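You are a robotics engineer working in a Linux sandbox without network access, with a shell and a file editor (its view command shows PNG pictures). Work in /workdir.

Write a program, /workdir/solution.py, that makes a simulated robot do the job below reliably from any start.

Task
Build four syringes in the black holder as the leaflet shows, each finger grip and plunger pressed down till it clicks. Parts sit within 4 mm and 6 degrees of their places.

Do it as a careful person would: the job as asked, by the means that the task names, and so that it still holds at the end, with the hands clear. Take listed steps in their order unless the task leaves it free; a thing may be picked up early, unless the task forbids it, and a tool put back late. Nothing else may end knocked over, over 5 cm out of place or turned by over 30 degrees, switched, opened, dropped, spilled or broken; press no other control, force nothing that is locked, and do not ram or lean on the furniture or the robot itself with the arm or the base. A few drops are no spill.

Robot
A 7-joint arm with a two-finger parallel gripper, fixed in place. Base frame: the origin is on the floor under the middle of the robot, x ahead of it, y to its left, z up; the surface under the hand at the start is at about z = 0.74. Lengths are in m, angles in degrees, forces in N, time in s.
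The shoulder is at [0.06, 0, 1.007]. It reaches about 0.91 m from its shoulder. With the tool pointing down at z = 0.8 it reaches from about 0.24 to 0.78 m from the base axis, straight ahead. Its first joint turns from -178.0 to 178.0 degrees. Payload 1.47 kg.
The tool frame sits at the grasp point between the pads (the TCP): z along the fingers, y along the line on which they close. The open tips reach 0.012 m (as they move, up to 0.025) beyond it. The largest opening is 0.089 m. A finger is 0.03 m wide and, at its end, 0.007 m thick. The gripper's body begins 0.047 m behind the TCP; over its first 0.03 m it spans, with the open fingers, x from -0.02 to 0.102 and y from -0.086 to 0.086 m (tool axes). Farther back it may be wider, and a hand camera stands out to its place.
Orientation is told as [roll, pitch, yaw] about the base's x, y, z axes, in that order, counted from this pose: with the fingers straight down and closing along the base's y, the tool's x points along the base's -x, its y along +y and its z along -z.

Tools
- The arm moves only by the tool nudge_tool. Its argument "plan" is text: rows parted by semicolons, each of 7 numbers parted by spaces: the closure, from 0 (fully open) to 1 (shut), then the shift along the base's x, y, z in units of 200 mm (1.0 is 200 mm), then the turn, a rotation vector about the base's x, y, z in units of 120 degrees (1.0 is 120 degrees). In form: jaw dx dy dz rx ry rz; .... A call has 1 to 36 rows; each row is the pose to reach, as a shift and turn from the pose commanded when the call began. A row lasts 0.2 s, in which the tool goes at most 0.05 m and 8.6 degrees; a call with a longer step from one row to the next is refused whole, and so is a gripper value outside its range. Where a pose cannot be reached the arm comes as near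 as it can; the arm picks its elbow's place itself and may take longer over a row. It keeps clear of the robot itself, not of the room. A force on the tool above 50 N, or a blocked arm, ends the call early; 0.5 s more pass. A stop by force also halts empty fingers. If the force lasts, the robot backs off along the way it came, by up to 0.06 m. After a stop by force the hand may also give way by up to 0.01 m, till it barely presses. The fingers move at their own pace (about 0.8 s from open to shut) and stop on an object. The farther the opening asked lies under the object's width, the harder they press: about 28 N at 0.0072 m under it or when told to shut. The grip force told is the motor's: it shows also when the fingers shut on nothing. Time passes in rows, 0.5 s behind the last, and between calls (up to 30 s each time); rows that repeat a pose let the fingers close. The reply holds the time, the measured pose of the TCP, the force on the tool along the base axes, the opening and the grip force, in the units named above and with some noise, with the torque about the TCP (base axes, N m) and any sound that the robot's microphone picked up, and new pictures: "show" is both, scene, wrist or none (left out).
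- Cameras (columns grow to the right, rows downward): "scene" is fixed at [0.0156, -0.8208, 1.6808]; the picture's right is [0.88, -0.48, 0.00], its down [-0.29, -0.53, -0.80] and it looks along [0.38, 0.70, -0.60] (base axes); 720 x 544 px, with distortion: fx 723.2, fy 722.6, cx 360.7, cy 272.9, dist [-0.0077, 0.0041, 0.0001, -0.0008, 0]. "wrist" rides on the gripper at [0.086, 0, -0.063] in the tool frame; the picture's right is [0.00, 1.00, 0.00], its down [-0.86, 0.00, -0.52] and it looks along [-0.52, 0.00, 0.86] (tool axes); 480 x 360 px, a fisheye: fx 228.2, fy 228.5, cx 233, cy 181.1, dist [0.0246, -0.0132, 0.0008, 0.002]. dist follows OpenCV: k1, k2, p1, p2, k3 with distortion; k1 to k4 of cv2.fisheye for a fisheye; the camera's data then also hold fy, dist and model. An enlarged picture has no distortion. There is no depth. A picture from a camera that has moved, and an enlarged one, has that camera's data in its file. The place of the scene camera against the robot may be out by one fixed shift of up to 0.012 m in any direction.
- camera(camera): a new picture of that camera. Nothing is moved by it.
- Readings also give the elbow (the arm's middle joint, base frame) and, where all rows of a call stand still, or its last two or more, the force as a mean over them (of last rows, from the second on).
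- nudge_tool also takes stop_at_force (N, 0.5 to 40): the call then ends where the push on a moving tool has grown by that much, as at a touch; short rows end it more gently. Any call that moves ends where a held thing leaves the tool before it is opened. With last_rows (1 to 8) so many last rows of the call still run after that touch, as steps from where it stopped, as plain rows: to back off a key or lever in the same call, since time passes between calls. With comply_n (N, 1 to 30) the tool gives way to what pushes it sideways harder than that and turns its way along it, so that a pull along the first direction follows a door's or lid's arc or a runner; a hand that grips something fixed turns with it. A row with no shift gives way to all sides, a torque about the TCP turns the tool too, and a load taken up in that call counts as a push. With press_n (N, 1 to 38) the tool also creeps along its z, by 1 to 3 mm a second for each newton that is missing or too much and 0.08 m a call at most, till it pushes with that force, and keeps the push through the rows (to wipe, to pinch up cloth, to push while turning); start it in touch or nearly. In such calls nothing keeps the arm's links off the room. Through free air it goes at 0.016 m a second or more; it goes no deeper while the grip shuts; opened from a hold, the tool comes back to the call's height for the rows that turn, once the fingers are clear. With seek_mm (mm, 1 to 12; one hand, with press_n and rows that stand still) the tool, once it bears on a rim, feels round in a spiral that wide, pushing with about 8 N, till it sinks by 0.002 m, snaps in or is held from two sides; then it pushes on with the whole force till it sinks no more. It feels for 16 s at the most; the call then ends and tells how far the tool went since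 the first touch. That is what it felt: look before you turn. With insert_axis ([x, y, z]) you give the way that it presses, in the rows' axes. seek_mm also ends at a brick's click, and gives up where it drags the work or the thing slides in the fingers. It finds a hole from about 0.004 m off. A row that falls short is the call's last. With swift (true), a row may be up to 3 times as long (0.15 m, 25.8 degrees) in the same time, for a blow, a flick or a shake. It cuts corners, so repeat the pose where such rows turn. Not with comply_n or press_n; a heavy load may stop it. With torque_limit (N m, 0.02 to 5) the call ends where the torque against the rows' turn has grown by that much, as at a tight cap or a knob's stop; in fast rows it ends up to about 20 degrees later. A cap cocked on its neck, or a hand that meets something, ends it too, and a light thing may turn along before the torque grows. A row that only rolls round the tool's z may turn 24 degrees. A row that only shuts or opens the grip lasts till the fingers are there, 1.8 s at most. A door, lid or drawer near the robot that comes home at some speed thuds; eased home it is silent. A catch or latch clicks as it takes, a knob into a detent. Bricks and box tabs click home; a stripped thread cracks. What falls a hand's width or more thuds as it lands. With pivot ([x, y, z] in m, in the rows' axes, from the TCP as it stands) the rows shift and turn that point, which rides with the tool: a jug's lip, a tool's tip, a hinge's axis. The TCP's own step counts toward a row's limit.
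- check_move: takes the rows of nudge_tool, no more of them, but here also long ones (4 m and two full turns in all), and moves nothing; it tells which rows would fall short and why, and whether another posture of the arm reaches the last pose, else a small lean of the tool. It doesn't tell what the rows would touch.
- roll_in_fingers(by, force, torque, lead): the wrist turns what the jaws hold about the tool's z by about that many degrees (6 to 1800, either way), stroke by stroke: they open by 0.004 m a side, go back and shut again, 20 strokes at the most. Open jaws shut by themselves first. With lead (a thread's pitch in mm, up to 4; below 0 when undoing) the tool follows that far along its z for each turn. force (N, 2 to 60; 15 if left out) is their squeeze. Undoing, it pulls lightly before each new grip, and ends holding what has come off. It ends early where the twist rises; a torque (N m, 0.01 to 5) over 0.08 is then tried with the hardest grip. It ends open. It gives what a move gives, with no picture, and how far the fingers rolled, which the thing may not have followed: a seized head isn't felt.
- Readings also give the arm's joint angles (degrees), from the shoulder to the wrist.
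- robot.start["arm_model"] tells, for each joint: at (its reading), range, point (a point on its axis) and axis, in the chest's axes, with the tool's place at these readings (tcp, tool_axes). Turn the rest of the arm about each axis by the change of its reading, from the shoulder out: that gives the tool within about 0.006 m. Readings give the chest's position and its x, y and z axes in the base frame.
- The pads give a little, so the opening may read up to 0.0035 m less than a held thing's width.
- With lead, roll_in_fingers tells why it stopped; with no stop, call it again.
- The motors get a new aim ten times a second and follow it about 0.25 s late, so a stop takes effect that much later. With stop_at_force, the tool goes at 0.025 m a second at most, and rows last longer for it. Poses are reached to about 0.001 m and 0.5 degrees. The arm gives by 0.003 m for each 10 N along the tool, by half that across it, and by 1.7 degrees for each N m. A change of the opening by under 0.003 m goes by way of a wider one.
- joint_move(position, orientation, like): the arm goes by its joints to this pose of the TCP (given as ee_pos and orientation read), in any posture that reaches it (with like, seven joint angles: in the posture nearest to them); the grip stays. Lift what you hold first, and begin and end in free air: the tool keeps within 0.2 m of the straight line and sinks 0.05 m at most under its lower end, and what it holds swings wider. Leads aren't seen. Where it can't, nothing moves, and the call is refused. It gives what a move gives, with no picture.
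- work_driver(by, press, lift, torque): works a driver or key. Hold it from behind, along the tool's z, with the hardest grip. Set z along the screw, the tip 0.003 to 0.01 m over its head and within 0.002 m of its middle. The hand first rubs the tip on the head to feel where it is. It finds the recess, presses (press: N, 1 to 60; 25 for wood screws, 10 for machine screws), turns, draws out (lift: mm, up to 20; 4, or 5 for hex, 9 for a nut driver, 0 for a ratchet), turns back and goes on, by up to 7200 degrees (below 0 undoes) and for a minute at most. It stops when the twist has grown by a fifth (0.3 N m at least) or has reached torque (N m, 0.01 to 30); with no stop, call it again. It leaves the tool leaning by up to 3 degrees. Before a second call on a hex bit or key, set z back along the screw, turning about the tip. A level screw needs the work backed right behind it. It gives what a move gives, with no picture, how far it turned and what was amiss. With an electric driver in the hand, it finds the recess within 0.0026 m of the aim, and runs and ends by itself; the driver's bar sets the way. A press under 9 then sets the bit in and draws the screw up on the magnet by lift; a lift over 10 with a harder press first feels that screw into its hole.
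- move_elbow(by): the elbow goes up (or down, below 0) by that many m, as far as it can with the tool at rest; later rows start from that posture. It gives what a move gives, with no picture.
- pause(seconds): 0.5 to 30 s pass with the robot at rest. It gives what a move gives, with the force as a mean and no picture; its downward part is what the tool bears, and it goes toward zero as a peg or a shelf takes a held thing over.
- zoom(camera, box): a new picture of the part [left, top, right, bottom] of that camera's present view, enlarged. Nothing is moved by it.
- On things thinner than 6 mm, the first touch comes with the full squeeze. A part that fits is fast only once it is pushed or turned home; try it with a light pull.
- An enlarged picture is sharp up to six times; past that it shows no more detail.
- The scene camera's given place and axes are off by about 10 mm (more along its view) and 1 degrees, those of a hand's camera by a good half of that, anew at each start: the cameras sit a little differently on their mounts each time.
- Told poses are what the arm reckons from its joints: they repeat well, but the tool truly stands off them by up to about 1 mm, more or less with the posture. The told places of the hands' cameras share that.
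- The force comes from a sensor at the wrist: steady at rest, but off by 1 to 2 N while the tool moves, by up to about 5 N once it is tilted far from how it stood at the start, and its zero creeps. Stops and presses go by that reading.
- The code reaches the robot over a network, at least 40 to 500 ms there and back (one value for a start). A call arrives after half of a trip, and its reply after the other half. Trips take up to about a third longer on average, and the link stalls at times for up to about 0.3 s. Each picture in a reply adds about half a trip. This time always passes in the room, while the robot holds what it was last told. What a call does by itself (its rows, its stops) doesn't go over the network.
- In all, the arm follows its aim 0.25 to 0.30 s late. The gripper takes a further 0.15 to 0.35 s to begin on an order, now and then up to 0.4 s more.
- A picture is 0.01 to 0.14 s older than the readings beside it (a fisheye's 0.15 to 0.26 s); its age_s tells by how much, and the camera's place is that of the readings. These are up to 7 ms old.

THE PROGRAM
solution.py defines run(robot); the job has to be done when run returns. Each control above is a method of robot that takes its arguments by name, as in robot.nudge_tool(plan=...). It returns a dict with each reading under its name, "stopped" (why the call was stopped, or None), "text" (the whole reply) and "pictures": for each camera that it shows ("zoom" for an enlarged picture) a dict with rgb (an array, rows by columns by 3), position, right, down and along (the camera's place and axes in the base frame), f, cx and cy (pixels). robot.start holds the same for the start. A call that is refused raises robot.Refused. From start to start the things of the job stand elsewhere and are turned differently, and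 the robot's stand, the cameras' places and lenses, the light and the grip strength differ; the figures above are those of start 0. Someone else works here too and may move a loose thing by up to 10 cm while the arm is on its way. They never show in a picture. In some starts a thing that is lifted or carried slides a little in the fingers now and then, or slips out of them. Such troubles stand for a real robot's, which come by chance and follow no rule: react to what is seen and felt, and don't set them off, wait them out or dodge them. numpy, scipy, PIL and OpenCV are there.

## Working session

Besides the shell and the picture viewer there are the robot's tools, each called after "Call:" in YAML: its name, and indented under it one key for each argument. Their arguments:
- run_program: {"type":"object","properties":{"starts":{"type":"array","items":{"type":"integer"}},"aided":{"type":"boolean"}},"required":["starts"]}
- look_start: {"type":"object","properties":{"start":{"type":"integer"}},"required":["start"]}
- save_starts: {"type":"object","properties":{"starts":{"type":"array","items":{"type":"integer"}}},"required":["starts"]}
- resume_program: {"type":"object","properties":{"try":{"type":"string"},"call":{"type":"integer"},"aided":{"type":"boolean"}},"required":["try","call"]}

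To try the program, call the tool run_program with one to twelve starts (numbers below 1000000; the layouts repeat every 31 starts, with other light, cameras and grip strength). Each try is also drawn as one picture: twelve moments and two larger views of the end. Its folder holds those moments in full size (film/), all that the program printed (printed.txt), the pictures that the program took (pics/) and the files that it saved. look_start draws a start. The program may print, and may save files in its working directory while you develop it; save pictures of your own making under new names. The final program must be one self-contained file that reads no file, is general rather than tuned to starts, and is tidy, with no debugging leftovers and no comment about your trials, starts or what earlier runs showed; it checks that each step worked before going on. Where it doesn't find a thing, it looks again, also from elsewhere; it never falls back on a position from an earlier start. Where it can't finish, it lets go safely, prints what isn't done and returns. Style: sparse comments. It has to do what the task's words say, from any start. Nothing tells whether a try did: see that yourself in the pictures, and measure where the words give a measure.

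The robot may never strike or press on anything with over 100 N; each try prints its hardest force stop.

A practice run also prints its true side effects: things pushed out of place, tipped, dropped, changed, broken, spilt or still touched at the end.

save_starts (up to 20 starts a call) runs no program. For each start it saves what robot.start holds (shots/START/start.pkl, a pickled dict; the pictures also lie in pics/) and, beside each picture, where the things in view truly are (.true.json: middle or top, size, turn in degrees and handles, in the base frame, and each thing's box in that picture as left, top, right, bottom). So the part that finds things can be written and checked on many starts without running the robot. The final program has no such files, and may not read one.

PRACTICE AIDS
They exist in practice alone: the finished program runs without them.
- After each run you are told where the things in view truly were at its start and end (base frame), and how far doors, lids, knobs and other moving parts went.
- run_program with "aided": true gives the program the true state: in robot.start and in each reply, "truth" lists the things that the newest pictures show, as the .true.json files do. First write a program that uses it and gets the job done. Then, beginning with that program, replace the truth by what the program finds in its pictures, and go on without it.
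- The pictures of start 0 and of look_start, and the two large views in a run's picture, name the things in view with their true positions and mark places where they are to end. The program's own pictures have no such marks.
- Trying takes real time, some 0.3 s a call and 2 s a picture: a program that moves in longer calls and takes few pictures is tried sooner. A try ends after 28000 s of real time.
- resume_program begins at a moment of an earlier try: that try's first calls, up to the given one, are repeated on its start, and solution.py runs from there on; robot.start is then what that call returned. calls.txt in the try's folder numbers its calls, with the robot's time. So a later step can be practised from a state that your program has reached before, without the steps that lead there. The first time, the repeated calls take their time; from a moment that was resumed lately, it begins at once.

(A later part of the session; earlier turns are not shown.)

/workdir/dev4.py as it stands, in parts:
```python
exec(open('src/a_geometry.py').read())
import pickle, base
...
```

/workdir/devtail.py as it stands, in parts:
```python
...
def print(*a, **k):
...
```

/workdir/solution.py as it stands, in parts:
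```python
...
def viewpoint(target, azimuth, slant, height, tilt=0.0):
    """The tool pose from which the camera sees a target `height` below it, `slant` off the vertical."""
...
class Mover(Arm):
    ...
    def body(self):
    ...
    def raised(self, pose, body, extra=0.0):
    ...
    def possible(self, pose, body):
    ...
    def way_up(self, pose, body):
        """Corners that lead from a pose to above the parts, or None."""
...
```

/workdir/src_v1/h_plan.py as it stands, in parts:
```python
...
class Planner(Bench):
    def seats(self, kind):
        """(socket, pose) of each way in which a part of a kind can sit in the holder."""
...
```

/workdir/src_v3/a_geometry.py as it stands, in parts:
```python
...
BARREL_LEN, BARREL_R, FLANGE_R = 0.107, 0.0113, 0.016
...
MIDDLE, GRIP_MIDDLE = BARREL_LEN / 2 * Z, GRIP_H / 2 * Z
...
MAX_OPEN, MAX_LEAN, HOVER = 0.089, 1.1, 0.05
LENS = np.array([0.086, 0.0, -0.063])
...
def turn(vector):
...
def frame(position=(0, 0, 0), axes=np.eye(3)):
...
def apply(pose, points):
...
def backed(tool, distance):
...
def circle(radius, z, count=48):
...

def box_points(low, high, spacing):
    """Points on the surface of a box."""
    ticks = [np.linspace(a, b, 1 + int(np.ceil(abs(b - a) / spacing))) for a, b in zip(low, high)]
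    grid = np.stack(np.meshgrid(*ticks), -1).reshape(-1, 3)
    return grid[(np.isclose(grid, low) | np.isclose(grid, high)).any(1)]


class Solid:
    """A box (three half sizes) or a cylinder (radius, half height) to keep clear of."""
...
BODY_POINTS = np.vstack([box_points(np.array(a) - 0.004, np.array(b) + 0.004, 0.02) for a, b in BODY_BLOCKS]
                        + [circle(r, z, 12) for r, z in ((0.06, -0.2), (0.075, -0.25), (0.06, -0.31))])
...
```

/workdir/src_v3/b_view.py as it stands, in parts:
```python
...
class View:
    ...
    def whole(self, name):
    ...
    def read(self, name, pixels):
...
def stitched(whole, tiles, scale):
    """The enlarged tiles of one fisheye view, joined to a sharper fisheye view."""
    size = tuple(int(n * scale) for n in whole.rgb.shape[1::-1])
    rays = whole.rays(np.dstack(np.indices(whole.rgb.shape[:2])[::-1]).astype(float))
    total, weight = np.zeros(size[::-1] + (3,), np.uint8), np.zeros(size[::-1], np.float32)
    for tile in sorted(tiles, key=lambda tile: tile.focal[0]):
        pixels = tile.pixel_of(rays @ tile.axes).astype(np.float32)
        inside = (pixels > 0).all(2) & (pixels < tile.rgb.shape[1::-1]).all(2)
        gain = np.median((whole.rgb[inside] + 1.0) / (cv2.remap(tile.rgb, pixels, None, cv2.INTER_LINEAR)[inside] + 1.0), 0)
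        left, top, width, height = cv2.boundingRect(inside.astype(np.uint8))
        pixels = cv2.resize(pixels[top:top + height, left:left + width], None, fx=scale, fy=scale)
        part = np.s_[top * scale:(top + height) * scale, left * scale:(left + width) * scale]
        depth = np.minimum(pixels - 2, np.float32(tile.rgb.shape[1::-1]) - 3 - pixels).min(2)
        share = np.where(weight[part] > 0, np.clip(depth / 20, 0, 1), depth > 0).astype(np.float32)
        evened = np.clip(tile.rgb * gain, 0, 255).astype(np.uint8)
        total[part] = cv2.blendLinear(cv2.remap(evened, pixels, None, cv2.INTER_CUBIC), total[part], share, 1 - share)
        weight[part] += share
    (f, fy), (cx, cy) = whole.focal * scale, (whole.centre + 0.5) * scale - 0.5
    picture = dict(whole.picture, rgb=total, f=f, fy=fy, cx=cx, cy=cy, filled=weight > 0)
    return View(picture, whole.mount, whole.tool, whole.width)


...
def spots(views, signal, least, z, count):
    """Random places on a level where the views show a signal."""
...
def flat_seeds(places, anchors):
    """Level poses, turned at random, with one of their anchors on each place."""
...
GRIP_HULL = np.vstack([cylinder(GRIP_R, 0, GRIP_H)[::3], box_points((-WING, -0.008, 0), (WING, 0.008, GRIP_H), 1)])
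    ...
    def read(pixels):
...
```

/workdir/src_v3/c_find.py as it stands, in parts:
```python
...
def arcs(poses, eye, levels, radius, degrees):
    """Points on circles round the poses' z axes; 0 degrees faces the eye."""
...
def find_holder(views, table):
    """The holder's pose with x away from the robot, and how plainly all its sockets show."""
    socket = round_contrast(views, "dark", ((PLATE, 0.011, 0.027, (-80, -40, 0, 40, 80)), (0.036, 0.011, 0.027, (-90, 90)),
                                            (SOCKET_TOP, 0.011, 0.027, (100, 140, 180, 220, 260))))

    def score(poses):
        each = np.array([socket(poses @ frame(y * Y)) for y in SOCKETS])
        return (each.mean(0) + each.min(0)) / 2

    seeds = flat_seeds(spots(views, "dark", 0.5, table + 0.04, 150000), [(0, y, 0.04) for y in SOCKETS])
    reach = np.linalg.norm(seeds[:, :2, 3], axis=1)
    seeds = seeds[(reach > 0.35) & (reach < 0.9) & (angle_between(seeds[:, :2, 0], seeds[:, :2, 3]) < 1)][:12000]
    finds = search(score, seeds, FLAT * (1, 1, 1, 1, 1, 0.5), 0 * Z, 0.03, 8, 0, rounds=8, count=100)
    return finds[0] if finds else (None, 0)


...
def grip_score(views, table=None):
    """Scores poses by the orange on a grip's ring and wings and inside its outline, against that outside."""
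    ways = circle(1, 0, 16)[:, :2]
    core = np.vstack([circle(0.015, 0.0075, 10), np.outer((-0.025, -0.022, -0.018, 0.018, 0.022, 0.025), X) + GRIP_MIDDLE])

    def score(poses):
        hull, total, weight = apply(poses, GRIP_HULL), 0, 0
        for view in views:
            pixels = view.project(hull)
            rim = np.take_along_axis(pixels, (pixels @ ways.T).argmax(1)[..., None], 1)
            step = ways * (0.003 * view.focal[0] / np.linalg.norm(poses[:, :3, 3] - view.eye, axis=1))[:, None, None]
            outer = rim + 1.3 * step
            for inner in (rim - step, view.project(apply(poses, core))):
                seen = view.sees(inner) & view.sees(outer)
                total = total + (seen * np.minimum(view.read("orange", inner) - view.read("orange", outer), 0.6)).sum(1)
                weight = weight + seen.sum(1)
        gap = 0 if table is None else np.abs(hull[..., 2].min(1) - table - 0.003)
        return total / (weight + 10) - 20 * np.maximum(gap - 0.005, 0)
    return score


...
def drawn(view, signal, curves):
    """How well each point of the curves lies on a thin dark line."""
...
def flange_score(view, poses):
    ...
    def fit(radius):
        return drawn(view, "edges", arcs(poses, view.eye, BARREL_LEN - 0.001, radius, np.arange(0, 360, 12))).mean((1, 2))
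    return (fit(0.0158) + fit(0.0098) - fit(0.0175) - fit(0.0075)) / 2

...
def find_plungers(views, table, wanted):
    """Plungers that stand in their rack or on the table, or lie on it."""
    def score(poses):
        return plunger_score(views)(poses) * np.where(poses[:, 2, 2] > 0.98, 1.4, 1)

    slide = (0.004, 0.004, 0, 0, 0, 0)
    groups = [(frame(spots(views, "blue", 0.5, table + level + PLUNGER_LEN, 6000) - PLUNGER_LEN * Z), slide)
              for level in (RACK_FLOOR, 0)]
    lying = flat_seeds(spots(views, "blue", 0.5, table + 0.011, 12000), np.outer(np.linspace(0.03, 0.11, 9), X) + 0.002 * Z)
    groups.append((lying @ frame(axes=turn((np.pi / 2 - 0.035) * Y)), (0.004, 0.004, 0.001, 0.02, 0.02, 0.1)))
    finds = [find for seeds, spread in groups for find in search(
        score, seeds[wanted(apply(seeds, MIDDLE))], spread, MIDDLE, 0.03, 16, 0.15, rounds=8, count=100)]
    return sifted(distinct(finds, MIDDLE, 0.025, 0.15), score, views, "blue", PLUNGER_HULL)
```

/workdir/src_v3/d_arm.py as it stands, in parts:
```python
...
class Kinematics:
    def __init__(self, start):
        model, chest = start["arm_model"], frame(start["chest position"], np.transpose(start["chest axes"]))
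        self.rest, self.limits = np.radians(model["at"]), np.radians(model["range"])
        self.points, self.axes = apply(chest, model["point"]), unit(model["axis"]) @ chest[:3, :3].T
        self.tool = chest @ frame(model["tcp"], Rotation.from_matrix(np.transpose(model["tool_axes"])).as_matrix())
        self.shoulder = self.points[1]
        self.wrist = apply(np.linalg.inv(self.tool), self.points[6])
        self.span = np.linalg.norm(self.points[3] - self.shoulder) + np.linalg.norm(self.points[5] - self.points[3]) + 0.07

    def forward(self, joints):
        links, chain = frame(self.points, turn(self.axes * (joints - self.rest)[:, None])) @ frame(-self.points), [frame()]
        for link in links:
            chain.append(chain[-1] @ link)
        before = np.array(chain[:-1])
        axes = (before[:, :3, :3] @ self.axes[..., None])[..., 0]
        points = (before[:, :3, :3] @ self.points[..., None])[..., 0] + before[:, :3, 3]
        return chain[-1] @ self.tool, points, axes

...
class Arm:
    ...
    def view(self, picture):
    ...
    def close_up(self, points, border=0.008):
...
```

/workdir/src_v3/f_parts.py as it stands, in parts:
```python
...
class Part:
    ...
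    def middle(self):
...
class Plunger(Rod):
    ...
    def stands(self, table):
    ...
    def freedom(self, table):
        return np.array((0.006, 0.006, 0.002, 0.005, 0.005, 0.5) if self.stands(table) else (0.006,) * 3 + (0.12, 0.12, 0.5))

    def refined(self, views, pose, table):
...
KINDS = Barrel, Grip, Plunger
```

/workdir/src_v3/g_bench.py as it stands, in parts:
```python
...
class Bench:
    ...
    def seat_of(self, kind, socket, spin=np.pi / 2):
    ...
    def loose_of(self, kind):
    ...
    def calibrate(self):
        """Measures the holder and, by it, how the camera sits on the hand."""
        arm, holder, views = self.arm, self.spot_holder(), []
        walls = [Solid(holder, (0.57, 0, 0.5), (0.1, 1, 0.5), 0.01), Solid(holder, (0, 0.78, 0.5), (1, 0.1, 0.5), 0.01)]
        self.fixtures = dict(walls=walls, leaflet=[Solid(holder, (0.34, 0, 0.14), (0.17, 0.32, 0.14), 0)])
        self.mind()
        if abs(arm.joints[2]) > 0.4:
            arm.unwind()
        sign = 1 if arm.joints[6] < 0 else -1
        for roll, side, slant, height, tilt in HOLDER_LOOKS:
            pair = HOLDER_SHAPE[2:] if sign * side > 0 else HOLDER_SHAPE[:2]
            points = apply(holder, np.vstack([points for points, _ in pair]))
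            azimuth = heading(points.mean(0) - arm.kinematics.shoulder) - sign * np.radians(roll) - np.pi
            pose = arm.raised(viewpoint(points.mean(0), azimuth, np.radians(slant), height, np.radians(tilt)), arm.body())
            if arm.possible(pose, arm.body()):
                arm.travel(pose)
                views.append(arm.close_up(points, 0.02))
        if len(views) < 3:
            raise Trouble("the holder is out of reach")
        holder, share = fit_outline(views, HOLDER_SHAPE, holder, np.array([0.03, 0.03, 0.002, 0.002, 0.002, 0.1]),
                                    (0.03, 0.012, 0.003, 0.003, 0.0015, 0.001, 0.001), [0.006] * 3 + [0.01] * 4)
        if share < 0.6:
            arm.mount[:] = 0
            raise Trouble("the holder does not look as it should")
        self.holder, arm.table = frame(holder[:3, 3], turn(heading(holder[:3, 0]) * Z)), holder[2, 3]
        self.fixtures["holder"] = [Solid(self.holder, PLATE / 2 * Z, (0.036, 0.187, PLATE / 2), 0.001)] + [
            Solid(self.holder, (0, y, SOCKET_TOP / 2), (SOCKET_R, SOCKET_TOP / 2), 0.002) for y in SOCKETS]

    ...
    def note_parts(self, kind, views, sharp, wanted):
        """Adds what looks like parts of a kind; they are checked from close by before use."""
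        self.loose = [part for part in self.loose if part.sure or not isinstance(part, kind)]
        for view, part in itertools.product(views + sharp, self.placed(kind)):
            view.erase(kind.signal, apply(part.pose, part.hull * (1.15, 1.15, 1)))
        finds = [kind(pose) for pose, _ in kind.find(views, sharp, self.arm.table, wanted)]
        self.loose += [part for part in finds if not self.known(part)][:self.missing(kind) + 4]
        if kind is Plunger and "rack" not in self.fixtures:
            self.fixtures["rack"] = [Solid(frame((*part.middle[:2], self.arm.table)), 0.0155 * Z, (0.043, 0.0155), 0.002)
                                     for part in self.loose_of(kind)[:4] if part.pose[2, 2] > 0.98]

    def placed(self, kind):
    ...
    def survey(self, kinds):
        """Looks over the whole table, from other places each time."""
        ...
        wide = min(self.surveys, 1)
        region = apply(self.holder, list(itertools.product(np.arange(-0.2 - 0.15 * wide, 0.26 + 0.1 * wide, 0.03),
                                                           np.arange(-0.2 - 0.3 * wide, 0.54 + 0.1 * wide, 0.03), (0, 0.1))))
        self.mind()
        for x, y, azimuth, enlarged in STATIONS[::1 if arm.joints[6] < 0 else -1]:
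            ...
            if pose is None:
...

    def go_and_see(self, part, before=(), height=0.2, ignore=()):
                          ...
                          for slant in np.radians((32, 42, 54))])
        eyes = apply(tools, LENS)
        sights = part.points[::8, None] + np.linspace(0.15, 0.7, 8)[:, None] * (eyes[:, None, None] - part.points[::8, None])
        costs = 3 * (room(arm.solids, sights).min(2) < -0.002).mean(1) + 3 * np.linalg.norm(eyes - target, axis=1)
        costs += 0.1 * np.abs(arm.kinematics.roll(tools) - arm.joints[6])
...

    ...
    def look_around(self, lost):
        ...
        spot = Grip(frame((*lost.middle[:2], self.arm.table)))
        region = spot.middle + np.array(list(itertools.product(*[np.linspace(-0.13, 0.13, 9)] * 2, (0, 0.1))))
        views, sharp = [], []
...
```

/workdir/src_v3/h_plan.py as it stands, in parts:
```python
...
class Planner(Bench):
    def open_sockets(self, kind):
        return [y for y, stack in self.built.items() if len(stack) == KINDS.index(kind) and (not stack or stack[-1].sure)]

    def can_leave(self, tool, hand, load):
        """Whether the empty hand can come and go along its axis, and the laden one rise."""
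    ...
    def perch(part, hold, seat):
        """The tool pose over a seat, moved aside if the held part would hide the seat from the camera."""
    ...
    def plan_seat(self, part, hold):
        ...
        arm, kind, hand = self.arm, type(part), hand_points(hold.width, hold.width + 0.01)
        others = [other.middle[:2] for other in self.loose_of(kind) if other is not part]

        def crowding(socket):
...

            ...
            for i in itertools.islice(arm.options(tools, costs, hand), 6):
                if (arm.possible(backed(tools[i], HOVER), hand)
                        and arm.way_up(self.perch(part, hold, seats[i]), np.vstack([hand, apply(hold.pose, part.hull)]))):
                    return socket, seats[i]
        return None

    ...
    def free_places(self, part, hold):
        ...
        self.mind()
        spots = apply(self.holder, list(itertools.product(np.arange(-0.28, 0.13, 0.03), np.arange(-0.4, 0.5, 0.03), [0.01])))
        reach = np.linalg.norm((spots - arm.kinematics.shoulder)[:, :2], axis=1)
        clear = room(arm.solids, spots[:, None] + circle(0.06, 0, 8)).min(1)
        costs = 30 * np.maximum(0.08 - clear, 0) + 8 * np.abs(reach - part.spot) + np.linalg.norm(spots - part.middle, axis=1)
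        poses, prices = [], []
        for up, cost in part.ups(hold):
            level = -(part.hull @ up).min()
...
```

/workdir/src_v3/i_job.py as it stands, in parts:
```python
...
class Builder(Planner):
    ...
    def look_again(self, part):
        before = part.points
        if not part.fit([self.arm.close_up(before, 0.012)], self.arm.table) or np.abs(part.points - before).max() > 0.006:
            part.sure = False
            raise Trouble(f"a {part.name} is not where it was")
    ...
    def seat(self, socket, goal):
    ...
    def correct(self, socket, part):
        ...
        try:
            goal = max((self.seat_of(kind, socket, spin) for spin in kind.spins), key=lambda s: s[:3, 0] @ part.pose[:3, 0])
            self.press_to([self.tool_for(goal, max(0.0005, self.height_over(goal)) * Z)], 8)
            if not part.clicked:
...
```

```bash
cd /workdir; python3 - <<'E'
import ast,glob
def sub(f,old,new):
    p='src/'+f; s=open(p).read(); assert s.count(old)==1,(f,old); open(p,'w').write(s.replace(old,new))
sub('b_view.py',"""        gain = np.median((whole.rgb[inside] + 1.0) / (cv2.remap(tile.rgb, pixels, None, cv2.INTER_LINEAR)[inside] + 1.0), 0)
""","""        coarse = cv2.remap(tile.rgb, pixels, None, cv2.INTER_LINEAR)
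        gain = np.median((whole.rgb[inside] + 1.0) / (coarse[inside] + 1.0), 0)
""")
sub('c_find.py',"""(-80, -40, 0, 40, 80)), (0.036, 0.011""","""(-80, -40, 0, 40, 80)),
                                            (0.036, 0.011""")
sub('c_find.py',"""    core = np.vstack([circle(0.015, 0.0075, 10), np.outer((-0.025, -0.022, -0.018, 0.018, 0.022, 0.025), X) + GRIP_MIDDLE])
""","""    wings = np.outer((-0.025, -0.022, -0.018, 0.018, 0.022, 0.025), X) + GRIP_MIDDLE
    core = np.vstack([circle(0.015, 0.0075, 10), wings])
""")
sub('c_find.py',"""        return drawn(view, "edges", arcs(poses, view.eye, BARREL_LEN - 0.001, radius, np.arange(0, 360, 12))).mean((1, 2))
""","""        rims = arcs(poses, view.eye, BARREL_LEN - 0.001, radius, np.arange(0, 360, 12))
        return drawn(view, "edges", rims).mean((1, 2))
""")
sub('c_find.py',"""    lying = flat_seeds(spots(views, "blue", 0.5, table + 0.011, 12000), np.outer(np.linspace(0.03, 0.11, 9), X) + 0.002 * Z)
""","""    stem = np.outer(np.linspace(0.03, 0.11, 9), X) + 0.002 * Z
    lying = flat_seeds(spots(views, "blue", 0.5, table + 0.011, 12000), stem)
""")
sub('d_arm.py',"""        self.span = np.linalg.norm(self.points[3] - self.shoulder) + np.linalg.norm(self.points[5] - self.points[3]) + 0.07
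""","""        self.span = np.linalg.norm(np.diff(self.points[[1, 3, 5]], axis=0), axis=1).sum() + 0.07
""")
sub('d_arm.py',"""        links, chain = frame(self.points, turn(self.axes * (joints - self.rest)[:, None])) @ frame(-self.points), [frame()]
        for link in links:
""","""        chain = [frame()]
        for link in frame(self.points, turn(self.axes * (joints - self.rest)[:, None])) @ frame(-self.points):
""")
sub('f_parts.py',"""        return np.array((0.006, 0.006, 0.002, 0.005, 0.005, 0.5) if self.stands(table) else (0.006,) * 3 + (0.12, 0.12, 0.5))
""","""        rise, lean = (0.002, 0.005) if self.stands(table) else (0.006, 0.12)
        return np.array((0.006, 0.006, rise, lean, lean, 0.5))
""")
sub('g_bench.py',"""            pose = arm.raised(viewpoint(points.mean(0), azimuth, np.radians(slant), height, np.radians(tilt)), arm.body())
""","""            pose = viewpoint(points.mean(0), azimuth, np.radians(slant), height, np.radians(tilt))
            pose = arm.raised(pose, arm.body())
""")
sub('g_bench.py',"""            self.fixtures["rack"] = [Solid(frame((*part.middle[:2], self.arm.table)), 0.0155 * Z, (0.043, 0.0155), 0.002)
                                     for part in self.loose_of(kind)[:4] if part.pose[2, 2] > 0.98]
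""","""            feet = [(*part.middle[:2], self.arm.table) for part in self.loose_of(kind)[:4] if part.pose[2, 2] > 0.98]
            self.fixtures["rack"] = [Solid(frame(foot), 0.0155 * Z, (0.043, 0.0155), 0.002) for foot in feet]
""")
sub('g_bench.py',"""        region = apply(self.holder, list(itertools.product(np.arange(-0.2 - 0.15 * wide, 0.26 + 0.1 * wide, 0.03),
                                                           np.arange(-0.2 - 0.3 * wide, 0.54 + 0.1 * wide, 0.03), (0, 0.1))))
""","""        region = apply(self.holder, grid(np.arange(-0.2 - 0.15 * wide, 0.26 + 0.1 * wide, 0.03),
                                         np.arange(-0.2 - 0.3 * wide, 0.54 + 0.1 * wide, 0.03), (0, 0.1)))
""")
sub('g_bench.py',"""np.array(list(itertools.product(*[np.linspace(-0.13, 0.13, 9)] * 2, (0, 0.1))))""","""grid(*[np.linspace(-0.13, 0.13, 9)] * 2, (0, 0.1))""")
sub('g_bench.py',"""        eyes = apply(tools, LENS)
        sights = part.points[::8, None] + np.linspace(0.15, 0.7, 8)[:, None] * (eyes[:, None, None] - part.points[::8, None])
""","""        eyes, ends = apply(tools, LENS), part.points[::8, None]
        sights = ends + np.linspace(0.15, 0.7, 8)[:, None] * (eyes[:, None, None] - ends)
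""")
sub('a_geometry.py',"""def box_points(low, high, spacing):
    \"\"\"Points on the surface of a box.\"\"\"
    ticks = [np.linspace(a, b, 1 + int(np.ceil(abs(b - a) / spacing))) for a, b in zip(low, high)]
    grid = np.stack(np.meshgrid(*ticks), -1).reshape(-1, 3)
    return grid[(np.isclose(grid, low) | np.isclose(grid, high)).any(1)]
""","""def grid(*ticks):
    return np.stack(np.meshgrid(*ticks, indexing="ij"), -1).reshape(-1, len(ticks))


def box_points(low, high, spacing):
    \"\"\"Points on the surface of a box.\"\"\"
    points = grid(*[np.linspace(a, b, 1 + int(np.ceil(abs(b - a) / spacing))) for a, b in zip(low, high)])
    return points[(np.isclose(points, low) | np.isclose(points, high)).any(1)]
""")
sub('h_plan.py',"""        return [y for y, stack in self.built.items() if len(stack) == KINDS.index(kind) and (not stack or stack[-1].sure)]
""","""        return [y for y, stack in self.built.items()
                if len(stack) == KINDS.index(kind) and (not stack or stack[-1].sure)]
""")
sub('h_plan.py',"""                if (arm.possible(backed(tools[i], HOVER), hand)
                        and arm.way_up(self.perch(part, hold, seats[i]), np.vstack([hand, apply(hold.pose, part.hull)]))):
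""","""                if arm.possible(backed(tools[i], HOVER), hand) and arm.way_up(self.perch(part, hold, seats[i]), laden):
""")
sub('h_plan.py',"""        others = [other.middle[:2] for other in self.loose_of(kind) if other is not part]
""","""        laden = np.vstack([hand, apply(hold.pose, part.hull)])
        others = [other.middle[:2] for other in self.loose_of(kind) if other is not part]
""")
sub('h_plan.py',"""list(itertools.product(np.arange(-0.28, 0.13, 0.03), np.arange(-0.4, 0.5, 0.03), [0.01])))""","""grid(np.arange(-0.28, 0.13, 0.03), np.arange(-0.4, 0.5, 0.03), [0.01]))""")
sub('h_plan.py',"""        costs = 30 * np.maximum(0.08 - clear, 0) + 8 * np.abs(reach - part.spot) + np.linalg.norm(spots - part.middle, axis=1)
""","""        costs = 30 * np.maximum(0.08 - clear, 0) + 8 * np.abs(reach - part.spot)
        costs += np.linalg.norm(spots - part.middle, axis=1)
""")
sub('i_job.py',"""        if not part.fit([self.arm.close_up(before, 0.012)], self.arm.table) or np.abs(part.points - before).max() > 0.006:
""","""        seen = part.fit([self.arm.close_up(before, 0.012)], self.arm.table)
        if not seen or np.abs(part.points - before).max() > 0.006:
""")
sub('i_job.py',"""            goal = max((self.seat_of(kind, socket, spin) for spin in kind.spins), key=lambda s: s[:3, 0] @ part.pose[:3, 0])
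""","""            seats = [self.seat_of(kind, socket, spin) for spin in kind.spins]
            goal = max(seats, key=lambda seat: seat[:3, 0] @ part.pose[:3, 0])
""")
E
awk 'length>120{print FILENAME": "FNR": "$0}' src/*.py; grep -n 'grid' src/*.py | cut -c1-140; python3 dev37.py | head -4; python3 dev47.py; cat src/*.py > solution.py; python3 -c "
import solution as s, numpy as np
print(s.GRIP_HULL.shape, s.BODY_POINTS.shape)"; wc -l solution.py
```

```text
src/a_geometry.py:112:def grid(*ticks):
src/a_geometry.py:113:    return np.stack(np.meshgrid(*ticks, indexing="ij"), -1).reshape(-1, len(ticks))
src/a_geometry.py:118:    points = grid(*[np.linspace(a, b, 1 + int(np.ceil(abs(b - a) / spacing))) for a, b in zip(low, high)])
src/b_view.py:306:        shifts = np.stack(np.meshgrid(ticks, ticks), -1).reshape(-1, 2)
src/g_bench.py:124:        region = apply(self.holder, grid(np.arange(-0.2 - 0.15 * wide, 0.26 + 0.1 * wide, 0.03),
src/g_bench.py:212:        region = spot.middle + grid(*[np.linspace(-0.13, 0.13, 9)] * 2, (0, 0.1))
src/h_plan.py:78:        spots = apply(self.holder, grid(np.arange(-0.28, 0.13, 0.03), np.arange(-0.4, 0.5, 0.03), [0.01]))
5 | w39 sw-146 sp0 j0 up[-1  0  0] ln56 lift-0 q7 152 | w39 sw-60 sp0 j0 up[0 0 1] ln60 lift9 q7 -150 SEAT 1.7s
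5 | w39 sw-146 sp0 j0 up[1 0 0] ln56 lift-0 q7 146 | w39 sw-60 sp0 j0 up[0 0 1] ln60 lift9 q7 -149 SEAT 2.0s
5 | w58 sw-146 sp90 j0 up[ 0 -1  0] ln56 lift8 q7 148 | w58 sw-60 sp90 j0 up[0 0 1] ln60 lift9 q7 152 SEAT 1.5s
5 | w39 sw-146 sp0 j0 up[1 0 0] ln56 lift-0 q7 -152 | w39 sw-60 sp0 j0 up[0 0 1] ln60 lift9 q7 -149 SEAT 2.2s
137 0
(40, 3) (520, 3)
1922 solution.pyTraceback (most recent call last):
  File "/workdir/dev37.py", line 23, in <module>
    print(o,'%.1fs'%(time.time()-t0),flush=True); g.pose=keep
    ~~~~~^^^^^^^^^^^^^^^^^^^^^^^^^^^^^^^^^^^^^^^
BrokenPipeError: [Errno 32] Broken pipe
Exception ignored on flushing sys.stdout:
BrokenPipeError: [Errno 32] Broken pipe
```

```bash
cd /workdir; sed -i 's/        shifts = np.stack(np.meshgrid(ticks, ticks), -1).reshape(-1, 2)/        shifts = grid(ticks, ticks)/' src/b_view.py; cat src/*.py > solution.py; cp solution.py final_a.py; python3 -c "import solution"
```

```text
(no output)
```

Call:
run_program:
  starts: [16,17,18,19,20,21,22,23,24,25,26,27]

```text
start 16: the program ran to its end; ended at 890 s after 456 calls; force stops 0; side effects: none; picture: runs/022_start16/film.png
truly, at the start (base frame, m): glass barrel middle [0.488, 0.432, 0.793], turned -142.0 degrees; glass barrel middle [0.597, 0.192, 0.793], turned 20.0 degrees; glass barrel middle [0.459, 0.055, 0.793], turned 31.0 degrees; glass barrel middle [0.599, 0.137, 0.793], turned -66.0 degrees; finger grip middle [0.437, 0.278, 0.745], turned -42.0 degrees; plunger middle [0.606, -0.229, 0.807], turned -58.0 degrees; finger grip middle [0.385, -0.077, 0.745], turned -63.0 degrees; plunger middle [0.632, -0.271, 0.807], turned -38.0 degrees; finger grip middle [0.346, 0.056, 0.745], turned 105.0 degrees; plunger middle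 [0.659, -0.313, 0.807], turned -18.0 degrees; finger grip middle [0.643, 0.046, 0.745], turned 124.0 degrees; plunger middle [0.686, -0.356, 0.807], turned 2.0 degrees; plunger stand middle [0.646, -0.292, 0.755], turned 32.0 degrees
truly, at the end (base frame, m): glass barrel middle [0.538, 0.153, 0.801], turned -158.0 degrees; glass barrel middle [0.538, -0.102, 0.801], turned -84.0 degrees; glass barrel middle [0.538, -0.037, 0.802], turned 78.0 degrees; glass barrel middle [0.538, 0.218, 0.801], turned -50.0 degrees; finger grip middle [0.538, -0.037, 0.855], turned -89.0 degrees; plunger middle [0.538, -0.037, 0.83], turned -13.0 degrees; finger grip middle [0.538, 0.153, 0.855], turned 90.0 degrees; plunger middle [0.538, 0.153, 0.83], turned 20.0 degrees; finger grip middle [0.538, 0.218, 0.855], turned 90.0 degrees; plunger middle [0.538, -0.102, 0.83], turned 87.0 degrees; finger grip middle [0.538, -0.102, 0.855], turned 90.0 degrees; plunger middle [0.538, 0.218, 0.83], turned 46.0 degrees; barrel stand middle [0.608, 0.358, 0.767], turned 0.0 degrees; leaflet middle [0.81, 0.169, 0.873], turned -87.0 degrees
Setback: a finger grip is not where it was.
All four syringes are built.

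start 17: the program ran to its end; ended at 911 s after 493 calls; force stops 0; side effects: none; picture: runs/022_start17/film.png
truly, at the start (base frame, m): glass barrel middle [0.483, 0.42, 0.793], turned -171.0 degrees; glass barrel middle [0.641, 0.476, 0.793], turned -127.0 degrees; glass barrel middle [0.61, 0.082, 0.793], turned 122.0 degrees; glass barrel middle [0.491, 0.018, 0.793], turned 143.0 degrees; finger grip middle [0.396, 0.243, 0.745], turned -82.0 degrees; plunger middle [0.607, -0.206, 0.807], turned -91.0 degrees; finger grip middle [0.413, 0.119, 0.745], turned 146.0 degrees; plunger middle [0.607, -0.256, 0.807], turned -71.0 degrees; finger grip middle [0.507, -0.257, 0.745], turned -5.0 degrees; plunger middle [0.606, -0.306, 0.807], turned -51.0 degrees; finger grip middle [0.709, -0.237, 0.745], turned -38.0 degrees; plunger middle [0.605, -0.356, 0.807], turned -31.0 degrees; barrel stand middle [0.603, 0.358, 0.767], turned 10.0 degrees; leaflet middle [0.777, 0.119, 0.873], turned -91.0 degrees
truly, at the end (base frame, m): glass barrel middle [0.538, -0.102, 0.801], turned 100.0 degrees; glass barrel middle [0.538, 0.218, 0.801], turned -144.0 degrees; glass barrel middle [0.538, 0.153, 0.801], turned 63.0 degrees; glass barrel middle [0.538, -0.037, 0.801], turned 172.0 degrees; finger grip middle [0.538, 0.218, 0.855], turned -90.0 degrees; plunger middle [0.538, 0.153, 0.83], turned 179.0 degrees; finger grip middle [0.538, -0.102, 0.855], turned -90.0 degrees; plunger middle [0.538, -0.037, 0.83], turned 34.0 degrees; finger grip middle [0.538, 0.153, 0.855], turned -91.0 degrees; plunger middle [0.538, 0.218, 0.83], turned -126.0 degrees; finger grip middle [0.538, -0.037, 0.855], turned -90.0 degrees; plunger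 middle [0.538, -0.102, 0.83], turned -16.0 degrees; barrel stand middle [0.603, 0.358, 0.767], turned 10.0 degrees; leaflet middle [0.777, 0.119, 0.873], turned -91.0 degrees
Setback: a barrel cannot be seen from close by.
All four syringes are built.

start 18: the program ran to its end; ended at 669 s after 389 calls; force stops 0; side effects: none; picture: runs/022_start18/film.png
truly, at the start (base frame, m): glass barrel middle [0.481, 0.169, 0.793], turned 171.0 degrees; glass barrel middle [0.553, 0.068, 0.759], turned -83.0 degrees; glass barrel middle [0.702, 0.071, 0.793], turned -24.0 degrees; glass barrel middle [0.615, 0.261, 0.76], turned 60.0 degrees; finger grip middle [0.508, -0.023, 0.745], turned 25.0 degrees; plunger middle [0.653, -0.252, 0.807], turned -74.0 degrees; finger grip middle [0.407, -0.018, 0.745], turned -163.0 degrees; plunger middle [0.666, -0.3, 0.807], turned -54.0 degrees; finger grip middle [0.452, 0.167, 0.745], turned 106.0 degrees; plunger middle [0.68, -0.348, 0.807], turned -34.0 degrees; finger grip middle [0.54, -0.255, 0.745], turned 126.0 degrees; plunger middle [0.694, -0.396, 0.807], turned -14.0 degrees; barrel stand middle [0.676, 0.259, 0.767], turned -1.0 degrees
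truly, at the end (base frame, m): glass barrel middle [0.588, -0.087, 0.801], turned 23.0 degrees; glass barrel middle [0.588, 0.103, 0.802], turned -167.0 degrees; glass barrel middle [0.588, -0.152, 0.802], turned 22.0 degrees; glass barrel middle [0.588, 0.168, 0.801], turned 72.0 degrees; finger grip middle [0.588, 0.103, 0.855], turned 89.0 degrees; plunger middle [0.588, -0.087, 0.83], turned 1.0 degrees; finger grip middle [0.588, 0.168, 0.855], turned -90.0 degrees; plunger middle [0.588, 0.103, 0.83], turned -144.0 degrees; finger grip middle [0.588, -0.087, 0.855], turned 90.0 degrees; plunger middle [0.588, 0.168, 0.83], turned 42.0 degrees; finger grip middle [0.588, -0.152, 0.855], turned 90.0 degrees; plunger middle [0.588, -0.152, 0.83], turned 16.0 degrees; barrel stand middle [0.676, 0.259, 0.767], turned -1.0 degrees
All four syringes are built.

start 19: the program ran to its end; ended at 756 s after 384 calls; force stops 0; side effects: none; picture: runs/022_start19/film.png
truly, at the start (base frame, m): glass barrel middle [0.475, 0.284, 0.793], turned 12.0 degrees; glass barrel middle [0.396, 0.171, 0.793], turned -118.0 degrees; glass barrel middle [0.49, 0.099, 0.793], turned -169.0 degrees; glass barrel middle [0.627, 0.014, 0.793], turned 22.0 degrees; finger grip middle [0.64, 0.142, 0.745], turned 58.0 degrees; plunger middle [0.706, -0.237, 0.807], turned -100.0 degrees; finger grip middle [0.42, 0.124, 0.745], turned -37.0 degrees; plunger middle [0.698, -0.286, 0.807], turned -80.0 degrees; finger grip middle [0.409, -0.126, 0.745], turned 119.0 degrees; plunger middle [0.689, -0.335, 0.807], turned -60.0 degrees; finger grip middle [0.402, 0.207, 0.745], turned 136.0 degrees; plunger middle [0.681, -0.385, 0.807], turned -40.0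 degrees; barrel stand middle [0.608, 0.308, 0.767], turned 0.0 degrees
truly, at the end (base frame, m): glass barrel middle [0.538, 0.168, 0.802], turned -63.0 degrees; glass barrel middle [0.539, -0.152, 0.801], turned 152.0 degrees; glass barrel middle [0.538, -0.087, 0.802], turned 6.0 degrees; glass barrel middle [0.538, 0.103, 0.802], turned 157.0 degrees; finger grip middle [0.538, -0.087, 0.855], turned -90.0 degrees; plunger middle [0.538, 0.103, 0.83], turned 5.0 degrees; finger grip middle [0.538, 0.103, 0.855], turned -90.0 degrees; plunger middle [0.538, -0.087, 0.83], turned -5.0 degrees; finger grip middle [0.538, -0.152, 0.855], turned -90.0 degrees; plunger middle [0.538, 0.168, 0.83], turned -15.0 degrees; finger grip middle [0.538, 0.168, 0.855], turned 90.0 degrees; plunger middle [0.539, -0.152, 0.83], turned 35.0 degrees; barrel stand middle [0.608, 0.308, 0.767], turned 0.0 degrees; leaflet middle [0.793, 0.106, 0.873], turned -92.0 degrees
All four syringes are built.

start 20: the program ran to its end; ended at 855 s after 392 calls; force stops 0; side effects: none; picture: runs/022_start20/film.png
truly, at the start (base frame, m): glass barrel middle [0.559, 0.433, 0.793], turned -52.0 degrees; glass barrel middle [0.537, 0.341, 0.793], turned -167.0 degrees; glass barrel middle [0.612, 0.549, 0.793], turned -95.0 degrees; glass barrel middle [0.536, 0.253, 0.793], turned 83.0 degrees; finger grip middle [0.334, 0.165, 0.745], turned 33.0 degrees; plunger middle [0.658, -0.08, 0.807], turned -112.0 degrees; finger grip middle [0.489, 0.022, 0.745], turned 171.0 degrees; plunger middle [0.639, -0.126, 0.807], turned -92.0 degrees; finger grip middle [0.406, 0.342, 0.745], turned 52.0 degrees; plunger middle [0.621, -0.173, 0.807], turned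 -72.0 degrees; finger grip middle [0.399, -0.115, 0.745], turned -72.0 degrees; plunger middle [0.603, -0.219, 0.807], turned -52.0 degrees; plunger stand middle [0.63, -0.149, 0.755], turned -22.0 degrees
truly, at the end (base frame, m): glass barrel middle [0.588, 0.318, 0.802], turned 38.0 degrees; glass barrel middle [0.588, 0.253, 0.801], turned 70.0 degrees; glass barrel middle [0.588, -0.002, 0.801], turned 68.0 degrees; glass barrel middle [0.588, 0.063, 0.801], turned -4.0 degrees; finger grip middle [0.588, 0.253, 0.855], turned 89.0 degrees; plunger middle [0.588, 0.318, 0.83], turned 9.0 degrees; finger grip middle [0.588, 0.063, 0.855], turned -90.0 degrees; plunger middle [0.588, 0.063, 0.83], turned -76.0 degrees; finger grip middle [0.588, 0.318, 0.855], turned -91.0 degrees; plunger middle [0.588, 0.253, 0.83], turned -147.0 degrees; finger grip middle [0.588, -0.002, 0.855], turned 90.0 degrees; plunger middle [0.588, -0.002, 0.83], turned 32.0 degrees
All four syringes are built.

start 21: the program ran to its end; ended at 2997 s after 1736 calls; force stops 0; side effects: none; picture: runs/022_start21/film.png
truly, at the start (base frame, m): glass barrel middle [0.688, -0.197, 0.793], turned 68.0 degrees; glass barrel middle [0.6, -0.402, 0.752], turned 126.0 degrees; glass barrel middle [0.887, -0.272, 0.753], turned 9.0 degrees; glass barrel middle [0.449, -0.45, 0.759], turned -163.0 degrees; finger grip middle [0.523, -0.24, 0.745], turned -37.0 degrees; plunger middle [0.256, -0.522, 0.807], turned -108.0 degrees; finger grip middle [0.598, -0.455, 0.745], turned 166.0 degrees; plunger middle [0.24, -0.569, 0.807], turned -88.0 degrees; finger grip middle [0.468, -0.322, 0.745], turned -147.0 degrees; plunger middle [0.224, -0.616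, 0.807], turned -68.0 degrees; finger grip middle [0.251, -0.383, 0.745], turned 7.0 degrees; plunger middle [0.208, -0.664, 0.807], turned -48.0 degrees; barrel stand middle [0.778, -0.228, 0.767], turned -50.0 degrees
truly, at the end (base frame, m): glass barrel middle [0.605, -0.297, 0.802], turned 39.0 degrees; glass barrel middle [0.6, -0.402, 0.752], turned 126.0 degrees; glass barrel middle [0.887, -0.272, 0.753], turned 9.0 degrees; glass barrel middle [0.425, -0.477, 0.801], turned -104.0 degrees; finger grip middle [0.523, -0.24, 0.745], turned -37.0 degrees; plunger middle [0.256, -0.522, 0.807], turned -108.0 degrees; finger grip middle [0.598, -0.455, 0.745], turned 166.0 degrees; plunger middle [0.24, -0.569, 0.807], turned -88.0 degrees; finger grip middle [0.468, -0.322, 0.745], turned -147.0 degrees; plunger middle [0.224, -0.616, 0.807], turned -68.0 degrees; finger grip middle [0.251, -0.383, 0.745], turned 7.0 degrees; plunger middle [0.208, -0.664, 0.807], turned -48.0 degrees
Setback: a barrel cannot be seen from close by.
Setback: no barrel can be reached.
Setback: no barrel can be reached.
Setback: no barrel can be reached.
Setback: no barrel can be reached.
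Setback: a barrel cannot be seen from close by.
Setback: a barrel cannot be seen from close by.
Setback: a barrel cannot be seen from close by.
Setback: a barrel cannot be seen from close by.
Setback: a barrel cannot be seen from close by.
Setback: a barrel cannot be seen from close by.
Setback: a barrel cannot be seen from close by.
Setback: no barrel can be reached.
Setback: no barrel can be reached.
Setback: a barrel cannot be seen from close by.
Setback: no barrel can be reached.
Setback: no barrel can be reached.
Setback: a barrel cannot be seen from close by.
Setback: a barrel cannot be seen from close by.
Setback: no barrel can be reached.
Setback: a barrel cannot be seen from close by.
Setback: a barrel cannot be seen from close by.
Setback: a barrel cannot be seen from close by.
Setback: a barrel cannot be seen from close by.
Setback: a barrel cannot be seen from close by.
Setback: no barrel can be reached.
Setback: a barrel cannot be seen from close by.
Setback: a barrel cannot be seen from close by.
Setback: a barrel cannot be seen from close by.
Setback: a barrel cannot be seen from close by.
Setback: a barrel cannot be seen from close by.
Setback: a barrel cannot be seen from close by.
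Setback: a barrel cannot be seen from close by.
Setback: no barrel can be reached.
Setback: a barrel cannot be seen from close by.
Setback: no barrel can be reached.
Setback: no barrel can be reached.
Setback: a barrel cannot be seen from close by.
Setback: no barrel can be reached.
Setback: no barrel can be reached.
Setback: no barrel can be reached.
Not done: 2 x barrel not fitted; 4 x finger grip not fitted; 4 x plunger not fitted.

start 22: the program ran to its end; ended at 777 s after 420 calls; force stops 0; side effects: none; picture: runs/022_start22/film.png
truly, at the start (base frame, m): glass barrel middle [0.788, -0.247, 0.793], turned 97.0 degrees; glass barrel middle [0.443, -0.425, 0.759], turned 41.0 degrees; glass barrel middle [0.415, -0.266, 0.793], turned -107.0 degrees; glass barrel middle [0.728, -0.142, 0.793], turned 180.0 degrees; finger grip middle [0.41, -0.547, 0.745], turned -137.0 degrees; plunger middle [0.363, -0.607, 0.807], turned -139.0 degrees; finger grip middle [0.162, -0.454, 0.745], turned 140.0 degrees; plunger middle [0.326, -0.64, 0.807], turned -119.0 degrees; finger grip middle [0.242, -0.36, 0.745], turned 151.0 degrees; plunger middle [0.288, -0.672, 0.807], turned -99.0 degrees; finger grip middle [0.164, -0.647, 0.745], turned 168.0 degrees; plunger middle [0.25, -0.705, 0.807], turned -79.0 degrees; barrel stand middle [0.637, -0.23, 0.767], turned -38.0 degrees
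truly, at the end (base frame, m): glass barrel middle [0.273, -0.558, 0.802], turned 89.0 degrees; glass barrel middle [0.453, -0.378, 0.801], turned 91.0 degrees; glass barrel middle [0.319, -0.512, 0.802], turned 118.0 degrees; glass barrel middle [0.5, -0.332, 0.801], turned -135.0 degrees; finger grip middle [0.319, -0.513, 0.855], turned -134.0 degrees; plunger middle [0.5, -0.332, 0.83], turned 146.0 degrees; finger grip middle [0.453, -0.378, 0.855], turned 46.0 degrees; plunger middle [0.319, -0.512, 0.83], turned 136.0 degrees; finger grip middle [0.5, -0.332, 0.855], turned 45.0 degrees; plunger middle [0.453, -0.378, 0.83], turned -39.0 degrees; finger grip middle [0.273, -0.558, 0.855], turned -136.0 degrees; plunger middle [0.273, -0.558, 0.83], turned -48.0 degrees; barrel stand middle [0.637, -0.23, 0.767], turned -38.0 degrees
All four syringes are built.

start 23: the program ran to its end; ended at 727 s after 381 calls; force stops 0; side effects: none; picture: runs/022_start23/film.png
truly, at the start (base frame, m): glass barrel middle [0.44, 0.209, 0.793], turned -85.0 degrees; glass barrel middle [0.633, 0.153, 0.793], turned 113.0 degrees; glass barrel middle [0.461, 0.149, 0.793], turned 47.0 degrees; glass barrel middle [0.433, 0.297, 0.793], turned -165.0 degrees; finger grip middle [0.382, 0.132, 0.745], turned 167.0 degrees; plunger middle [0.728, -0.215, 0.807], turned -126.0 degrees; finger grip middle [0.444, -0.237, 0.745], turned -18.0 degrees; plunger middle [0.698, -0.255, 0.807], turned -106.0 degrees; finger grip middle [0.396, 0.364, 0.745], turned 174.0 degrees; plunger middle [0.669, -0.296, 0.807], turned -86.0 degrees; finger grip middle [0.411, -0.037, 0.745], turned 168.0 degrees; plunger middle [0.639, -0.336, 0.807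], turned -66.0 degrees; barrel stand middle [0.608, 0.358, 0.767], turned 0.0 degrees
truly, at the end (base frame, m): glass barrel middle [0.538, -0.102, 0.801], turned -9.0 degrees; glass barrel middle [0.538, -0.037, 0.801], turned 129.0 degrees; glass barrel middle [0.538, 0.153, 0.801], turned -33.0 degrees; glass barrel middle [0.538, 0.218, 0.801], turned 149.0 degrees; finger grip middle [0.538, 0.218, 0.855], turned -91.0 degrees; plunger middle [0.538, -0.102, 0.83], turned -171.0 degrees; finger grip middle [0.538, -0.102, 0.855], turned 90.0 degrees; plunger middle [0.538, 0.153, 0.83], turned -46.0 degrees; finger grip middle [0.538, -0.037, 0.855], turned 91.0 degrees; plunger middle [0.538, 0.218, 0.83], turned 41.0 degrees; finger grip middle [0.538, 0.153, 0.855], turned 88.0 degrees; plunger middle [0.538, -0.037, 0.83], turned 53.0 degrees; barrel stand middle [0.608, 0.358, 0.767], turned 0.0 degrees; leaflet middle [0.815, 0.128, 0.873], turned -101.0 degrees
All four syringes are built.

start 24: the program ran to its end; ended at 879 s after 459 calls; force stops 0; side effects: none; picture: runs/022_start24/film.png
truly, at the start (base frame, m): glass barrel middle [0.609, 0.447, 0.793], turned 58.0 degrees; glass barrel middle [0.498, 0.214, 0.793], turned 161.0 degrees; glass barrel middle [0.58, 0.037, 0.759], turned 94.0 degrees; glass barrel middle [0.703, -0.024, 0.793], turned 25.0 degrees; finger grip middle [0.519, 0.095, 0.745], turned 40.0 degrees; plunger middle [0.678, -0.206, 0.807], turned -103.0 degrees; finger grip middle [0.676, 0.042, 0.745], turned 102.0 degrees; plunger middle [0.667, -0.255, 0.807], turned -83.0 degrees; finger grip middle [0.412, -0.117, 0.745], turned 160.0 degrees; plunger middle [0.656, -0.304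, 0.807], turned -63.0 degrees; finger grip middle [0.694, -0.1, 0.745], turned -126.0 degrees; plunger middle [0.645, -0.353, 0.807], turned -43.0 degrees; plunger stand middle [0.662, -0.28, 0.755], turned -13.0 degrees
truly, at the end (base frame, m): glass barrel middle [0.588, -0.087, 0.802], turned -60.0 degrees; glass barrel middle [0.588, -0.152, 0.802], turned -154.0 degrees; glass barrel middle [0.588, 0.103, 0.802], turned -179.0 degrees; glass barrel middle [0.588, 0.168, 0.801], turned 74.0 degrees; finger grip middle [0.588, 0.168, 0.855], turned 90.0 degrees; plunger middle [0.588, -0.087, 0.83], turned 2.0 degrees; finger grip middle [0.589, 0.103, 0.855], turned 89.0 degrees; plunger middle [0.588, -0.152, 0.83], turned -7.0 degrees; finger grip middle [0.588, -0.152, 0.855], turned 92.0 degrees; plunger middle [0.588, 0.103, 0.83], turned 42.0 degrees; finger grip middle [0.589, -0.087, 0.855], turned 93.0 degrees; plunger middle [0.588, 0.168, 0.83], turned 81.0 degrees; barrel stand middle [0.658, 0.308, 0.767], turned 0.0 degrees
All four syringes are built.

start 25: the program ran to its end; ended at 771 s after 420 calls; force stops 0; side effects: none; picture: runs/022_start25/film.png
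truly, at the start (base frame, m): glass barrel middle [0.412, 0.342, 0.793], turned -155.0 degrees; glass barrel middle [0.471, 0.283, 0.793], turned 109.0 degrees; glass barrel middle [0.438, 0.174, 0.793], turned -60.0 degrees; glass barrel middle [0.657, 0.309, 0.793], turned 17.0 degrees; finger grip middle [0.637, -0.005, 0.745], turned -18.0 degrees; plunger middle [0.568, -0.17, 0.807], turned -109.0 degrees; finger grip middle [0.438, 0.272, 0.745], turned -15.0 degrees; plunger middle [0.551, -0.217, 0.807], turned -89.0 degrees; finger grip middle [0.445, -0.046, 0.745], turned -131.0 degrees; plunger middle [0.535, -0.264, 0.807], turned -69.0 degrees; finger grip middle [0.671, -0.131, 0.745], turned 54.0 degrees; plunger middle [0.518, -0.311, 0.807], turned -49.0 degrees; barrel stand middle [0.608, 0.408, 0.767], turned 0.0 degrees
truly, at the end (base frame, m): glass barrel middle [0.538, 0.013, 0.801], turned -80.0 degrees; glass barrel middle [0.538, -0.052, 0.801], turned -42.0 degrees; glass barrel middle [0.538, 0.203, 0.801], turned 59.0 degrees; glass barrel middle [0.538, 0.268, 0.801], turned 136.0 degrees; finger grip middle [0.538, -0.052, 0.855], turned -91.0 degrees; plunger middle [0.538, -0.052, 0.83], turned -50.0 degrees; finger grip middle [0.538, 0.268, 0.855], turned -88.0 degrees; plunger middle [0.538, 0.268, 0.83], turned 15.0 degrees; finger grip middle [0.538, 0.203, 0.855], turned 90.0 degrees; plunger middle [0.538, 0.203, 0.83], turned 50.0 degrees; finger grip middle [0.538, 0.013, 0.855], turned -89.0 degrees; plunger middle [0.538, 0.013, 0.83], turned 71.0 degrees; barrel stand middle [0.608, 0.408, 0.767], turned 0.0 degrees
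Setback: a finger grip is not where it was.
All four syringes are built.

start 26: the program ran to its end; ended at 714 s after 401 calls; force stops 0; side effects: none; picture: runs/022_start26/film.png
truly, at the start (base frame, m): glass barrel middle [0.599, 0.125, 0.793], turned 47.0 degrees; glass barrel middle [0.486, 0.328, 0.793], turned -8.0 degrees; glass barrel middle [0.649, 0.458, 0.793], turned -144.0 degrees; glass barrel middle [0.598, -0.006, 0.793], turned 87.0 degrees; finger grip middle [0.432, 0.179, 0.745], turned 117.0 degrees; plunger middle [0.617, -0.239, 0.807], turned -84.0 degrees; finger grip middle [0.35, 0.135, 0.745], turned 155.0 degrees; plunger middle [0.623, -0.289, 0.807], turned -64.0 degrees; finger grip middle [0.661, -0.101, 0.745], turned 176.0 degrees; plunger middle [0.628, -0.339, 0.807], turned -44.0 degrees; finger grip middle [0.414, -0.04, 0.745], turned -84.0 degrees; plunger middle [0.633, -0.388, 0.807], turned -24.0 degrees; plunger stand middle [0.625, -0.314, 0.755], turned 6.0 degrees
truly, at the end (base frame, m): glass barrel middle [0.538, 0.168, 0.801], turned 49.0 degrees; glass barrel middle [0.538, -0.087, 0.801], turned 44.0 degrees; glass barrel middle [0.538, -0.152, 0.801], turned 146.0 degrees; glass barrel middle [0.538, 0.103, 0.801], turned 42.0 degrees; finger grip middle [0.538, 0.168, 0.855], turned 91.0 degrees; plunger middle [0.538, -0.152, 0.83], turned 167.0 degrees; finger grip middle [0.538, -0.152, 0.855], turned 90.0 degrees; plunger middle [0.538, -0.087, 0.83], turned -154.0 degrees; finger grip middle [0.538, -0.087, 0.855], turned 89.0 degrees; plunger middle [0.538, 0.103, 0.83], turned 46.0 degrees; finger grip middle [0.538, 0.103, 0.855], turned 89.0 degrees;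 plunger middle [0.538, 0.168, 0.83], turned -84.0 degrees; barrel stand middle [0.608, 0.308, 0.767], turned 0.0 degrees
All four syringes are built.

start 27: the program ran to its end; ended at 733 s after 411 calls; force stops 0; side effects: none; picture: runs/022_start27/film.png
truly, at the start (base frame, m): glass barrel middle [0.592, 0.262, 0.793], turned -32.0 degrees; glass barrel middle [0.656, 0.083, 0.759], turned 44.0 degrees; glass barrel middle [0.505, 0.24, 0.793], turned 121.0 degrees; glass barrel middle [0.462, 0.113, 0.793], turned 81.0 degrees; finger grip middle [0.6, 0.338, 0.745], turned 172.0 degrees; plunger middle [0.598, -0.18, 0.807], turned -96.0 degrees; finger grip middle [0.515, 0.269, 0.745], turned 107.0 degrees; plunger middle [0.593, -0.23, 0.807], turned -76.0 degrees; finger grip middle [0.719, 0.018, 0.745], turned 55.0 degrees; plunger middle [0.588, -0.28, 0.807], turned -56.0 degrees; finger grip middle [0.482, -0.041, 0.745], turned 106.0 degrees; plunger middle [0.583, -0.329, 0.807], turned -36.0 degrees
truly, at the end (base frame, m): glass barrel middle [0.638, 0.218, 0.801], turned -61.0 degrees; glass barrel middle [0.638, 0.153, 0.801], turned -129.0 degrees; glass barrel middle [0.638, -0.102, 0.801], turned 162.0 degrees; glass barrel middle [0.638, -0.037, 0.801], turned 143.0 degrees; finger grip middle [0.638, -0.102, 0.855], turned 88.0 degrees; plunger middle [0.638, 0.153, 0.83], turned -160.0 degrees; finger grip middle [0.638, 0.218, 0.855], turned -89.0 degrees; plunger middle [0.638, 0.218, 0.83], turned -166.0 degrees; finger grip middle [0.638, 0.153, 0.855], turned 91.0 degrees; plunger middle [0.638, -0.037, 0.83], turned 64.0 degrees; finger grip middle [0.638, -0.037, 0.855], turned -88.0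 degrees; plunger middle [0.638, -0.102, 0.83], turned -126.0 degrees
All four syringes are built.
```

Call:
look_start:
  start: 21

```text
clock: 0.0
ee_pos: [0.459, -0.1186, 1.0387]
orientation: [0.0, 0.0, 0.1]
wrist_force: [0.0, 0.0, 0.0]
torque: [0.0, 0.0, 0.0]
width: 0.0888
grasp_force: 0.1
joint angles: [-41.3, -13.2, 22.2, 117.9, 5.1, 74.5, 158.9]
elbow: [0.058, 0.028, 1.3031]
chest position: [-0.0, 0.0, 1.0069]
chest axes: [[1.0, 0.0004, 0.0], [-0.0004, 1.0, 0.0], [0.0, 0.0, 1.0]]
pictures: runs/023_start21/pics/000_scene.png, runs/023_start21/pics/000_wrist.png
```

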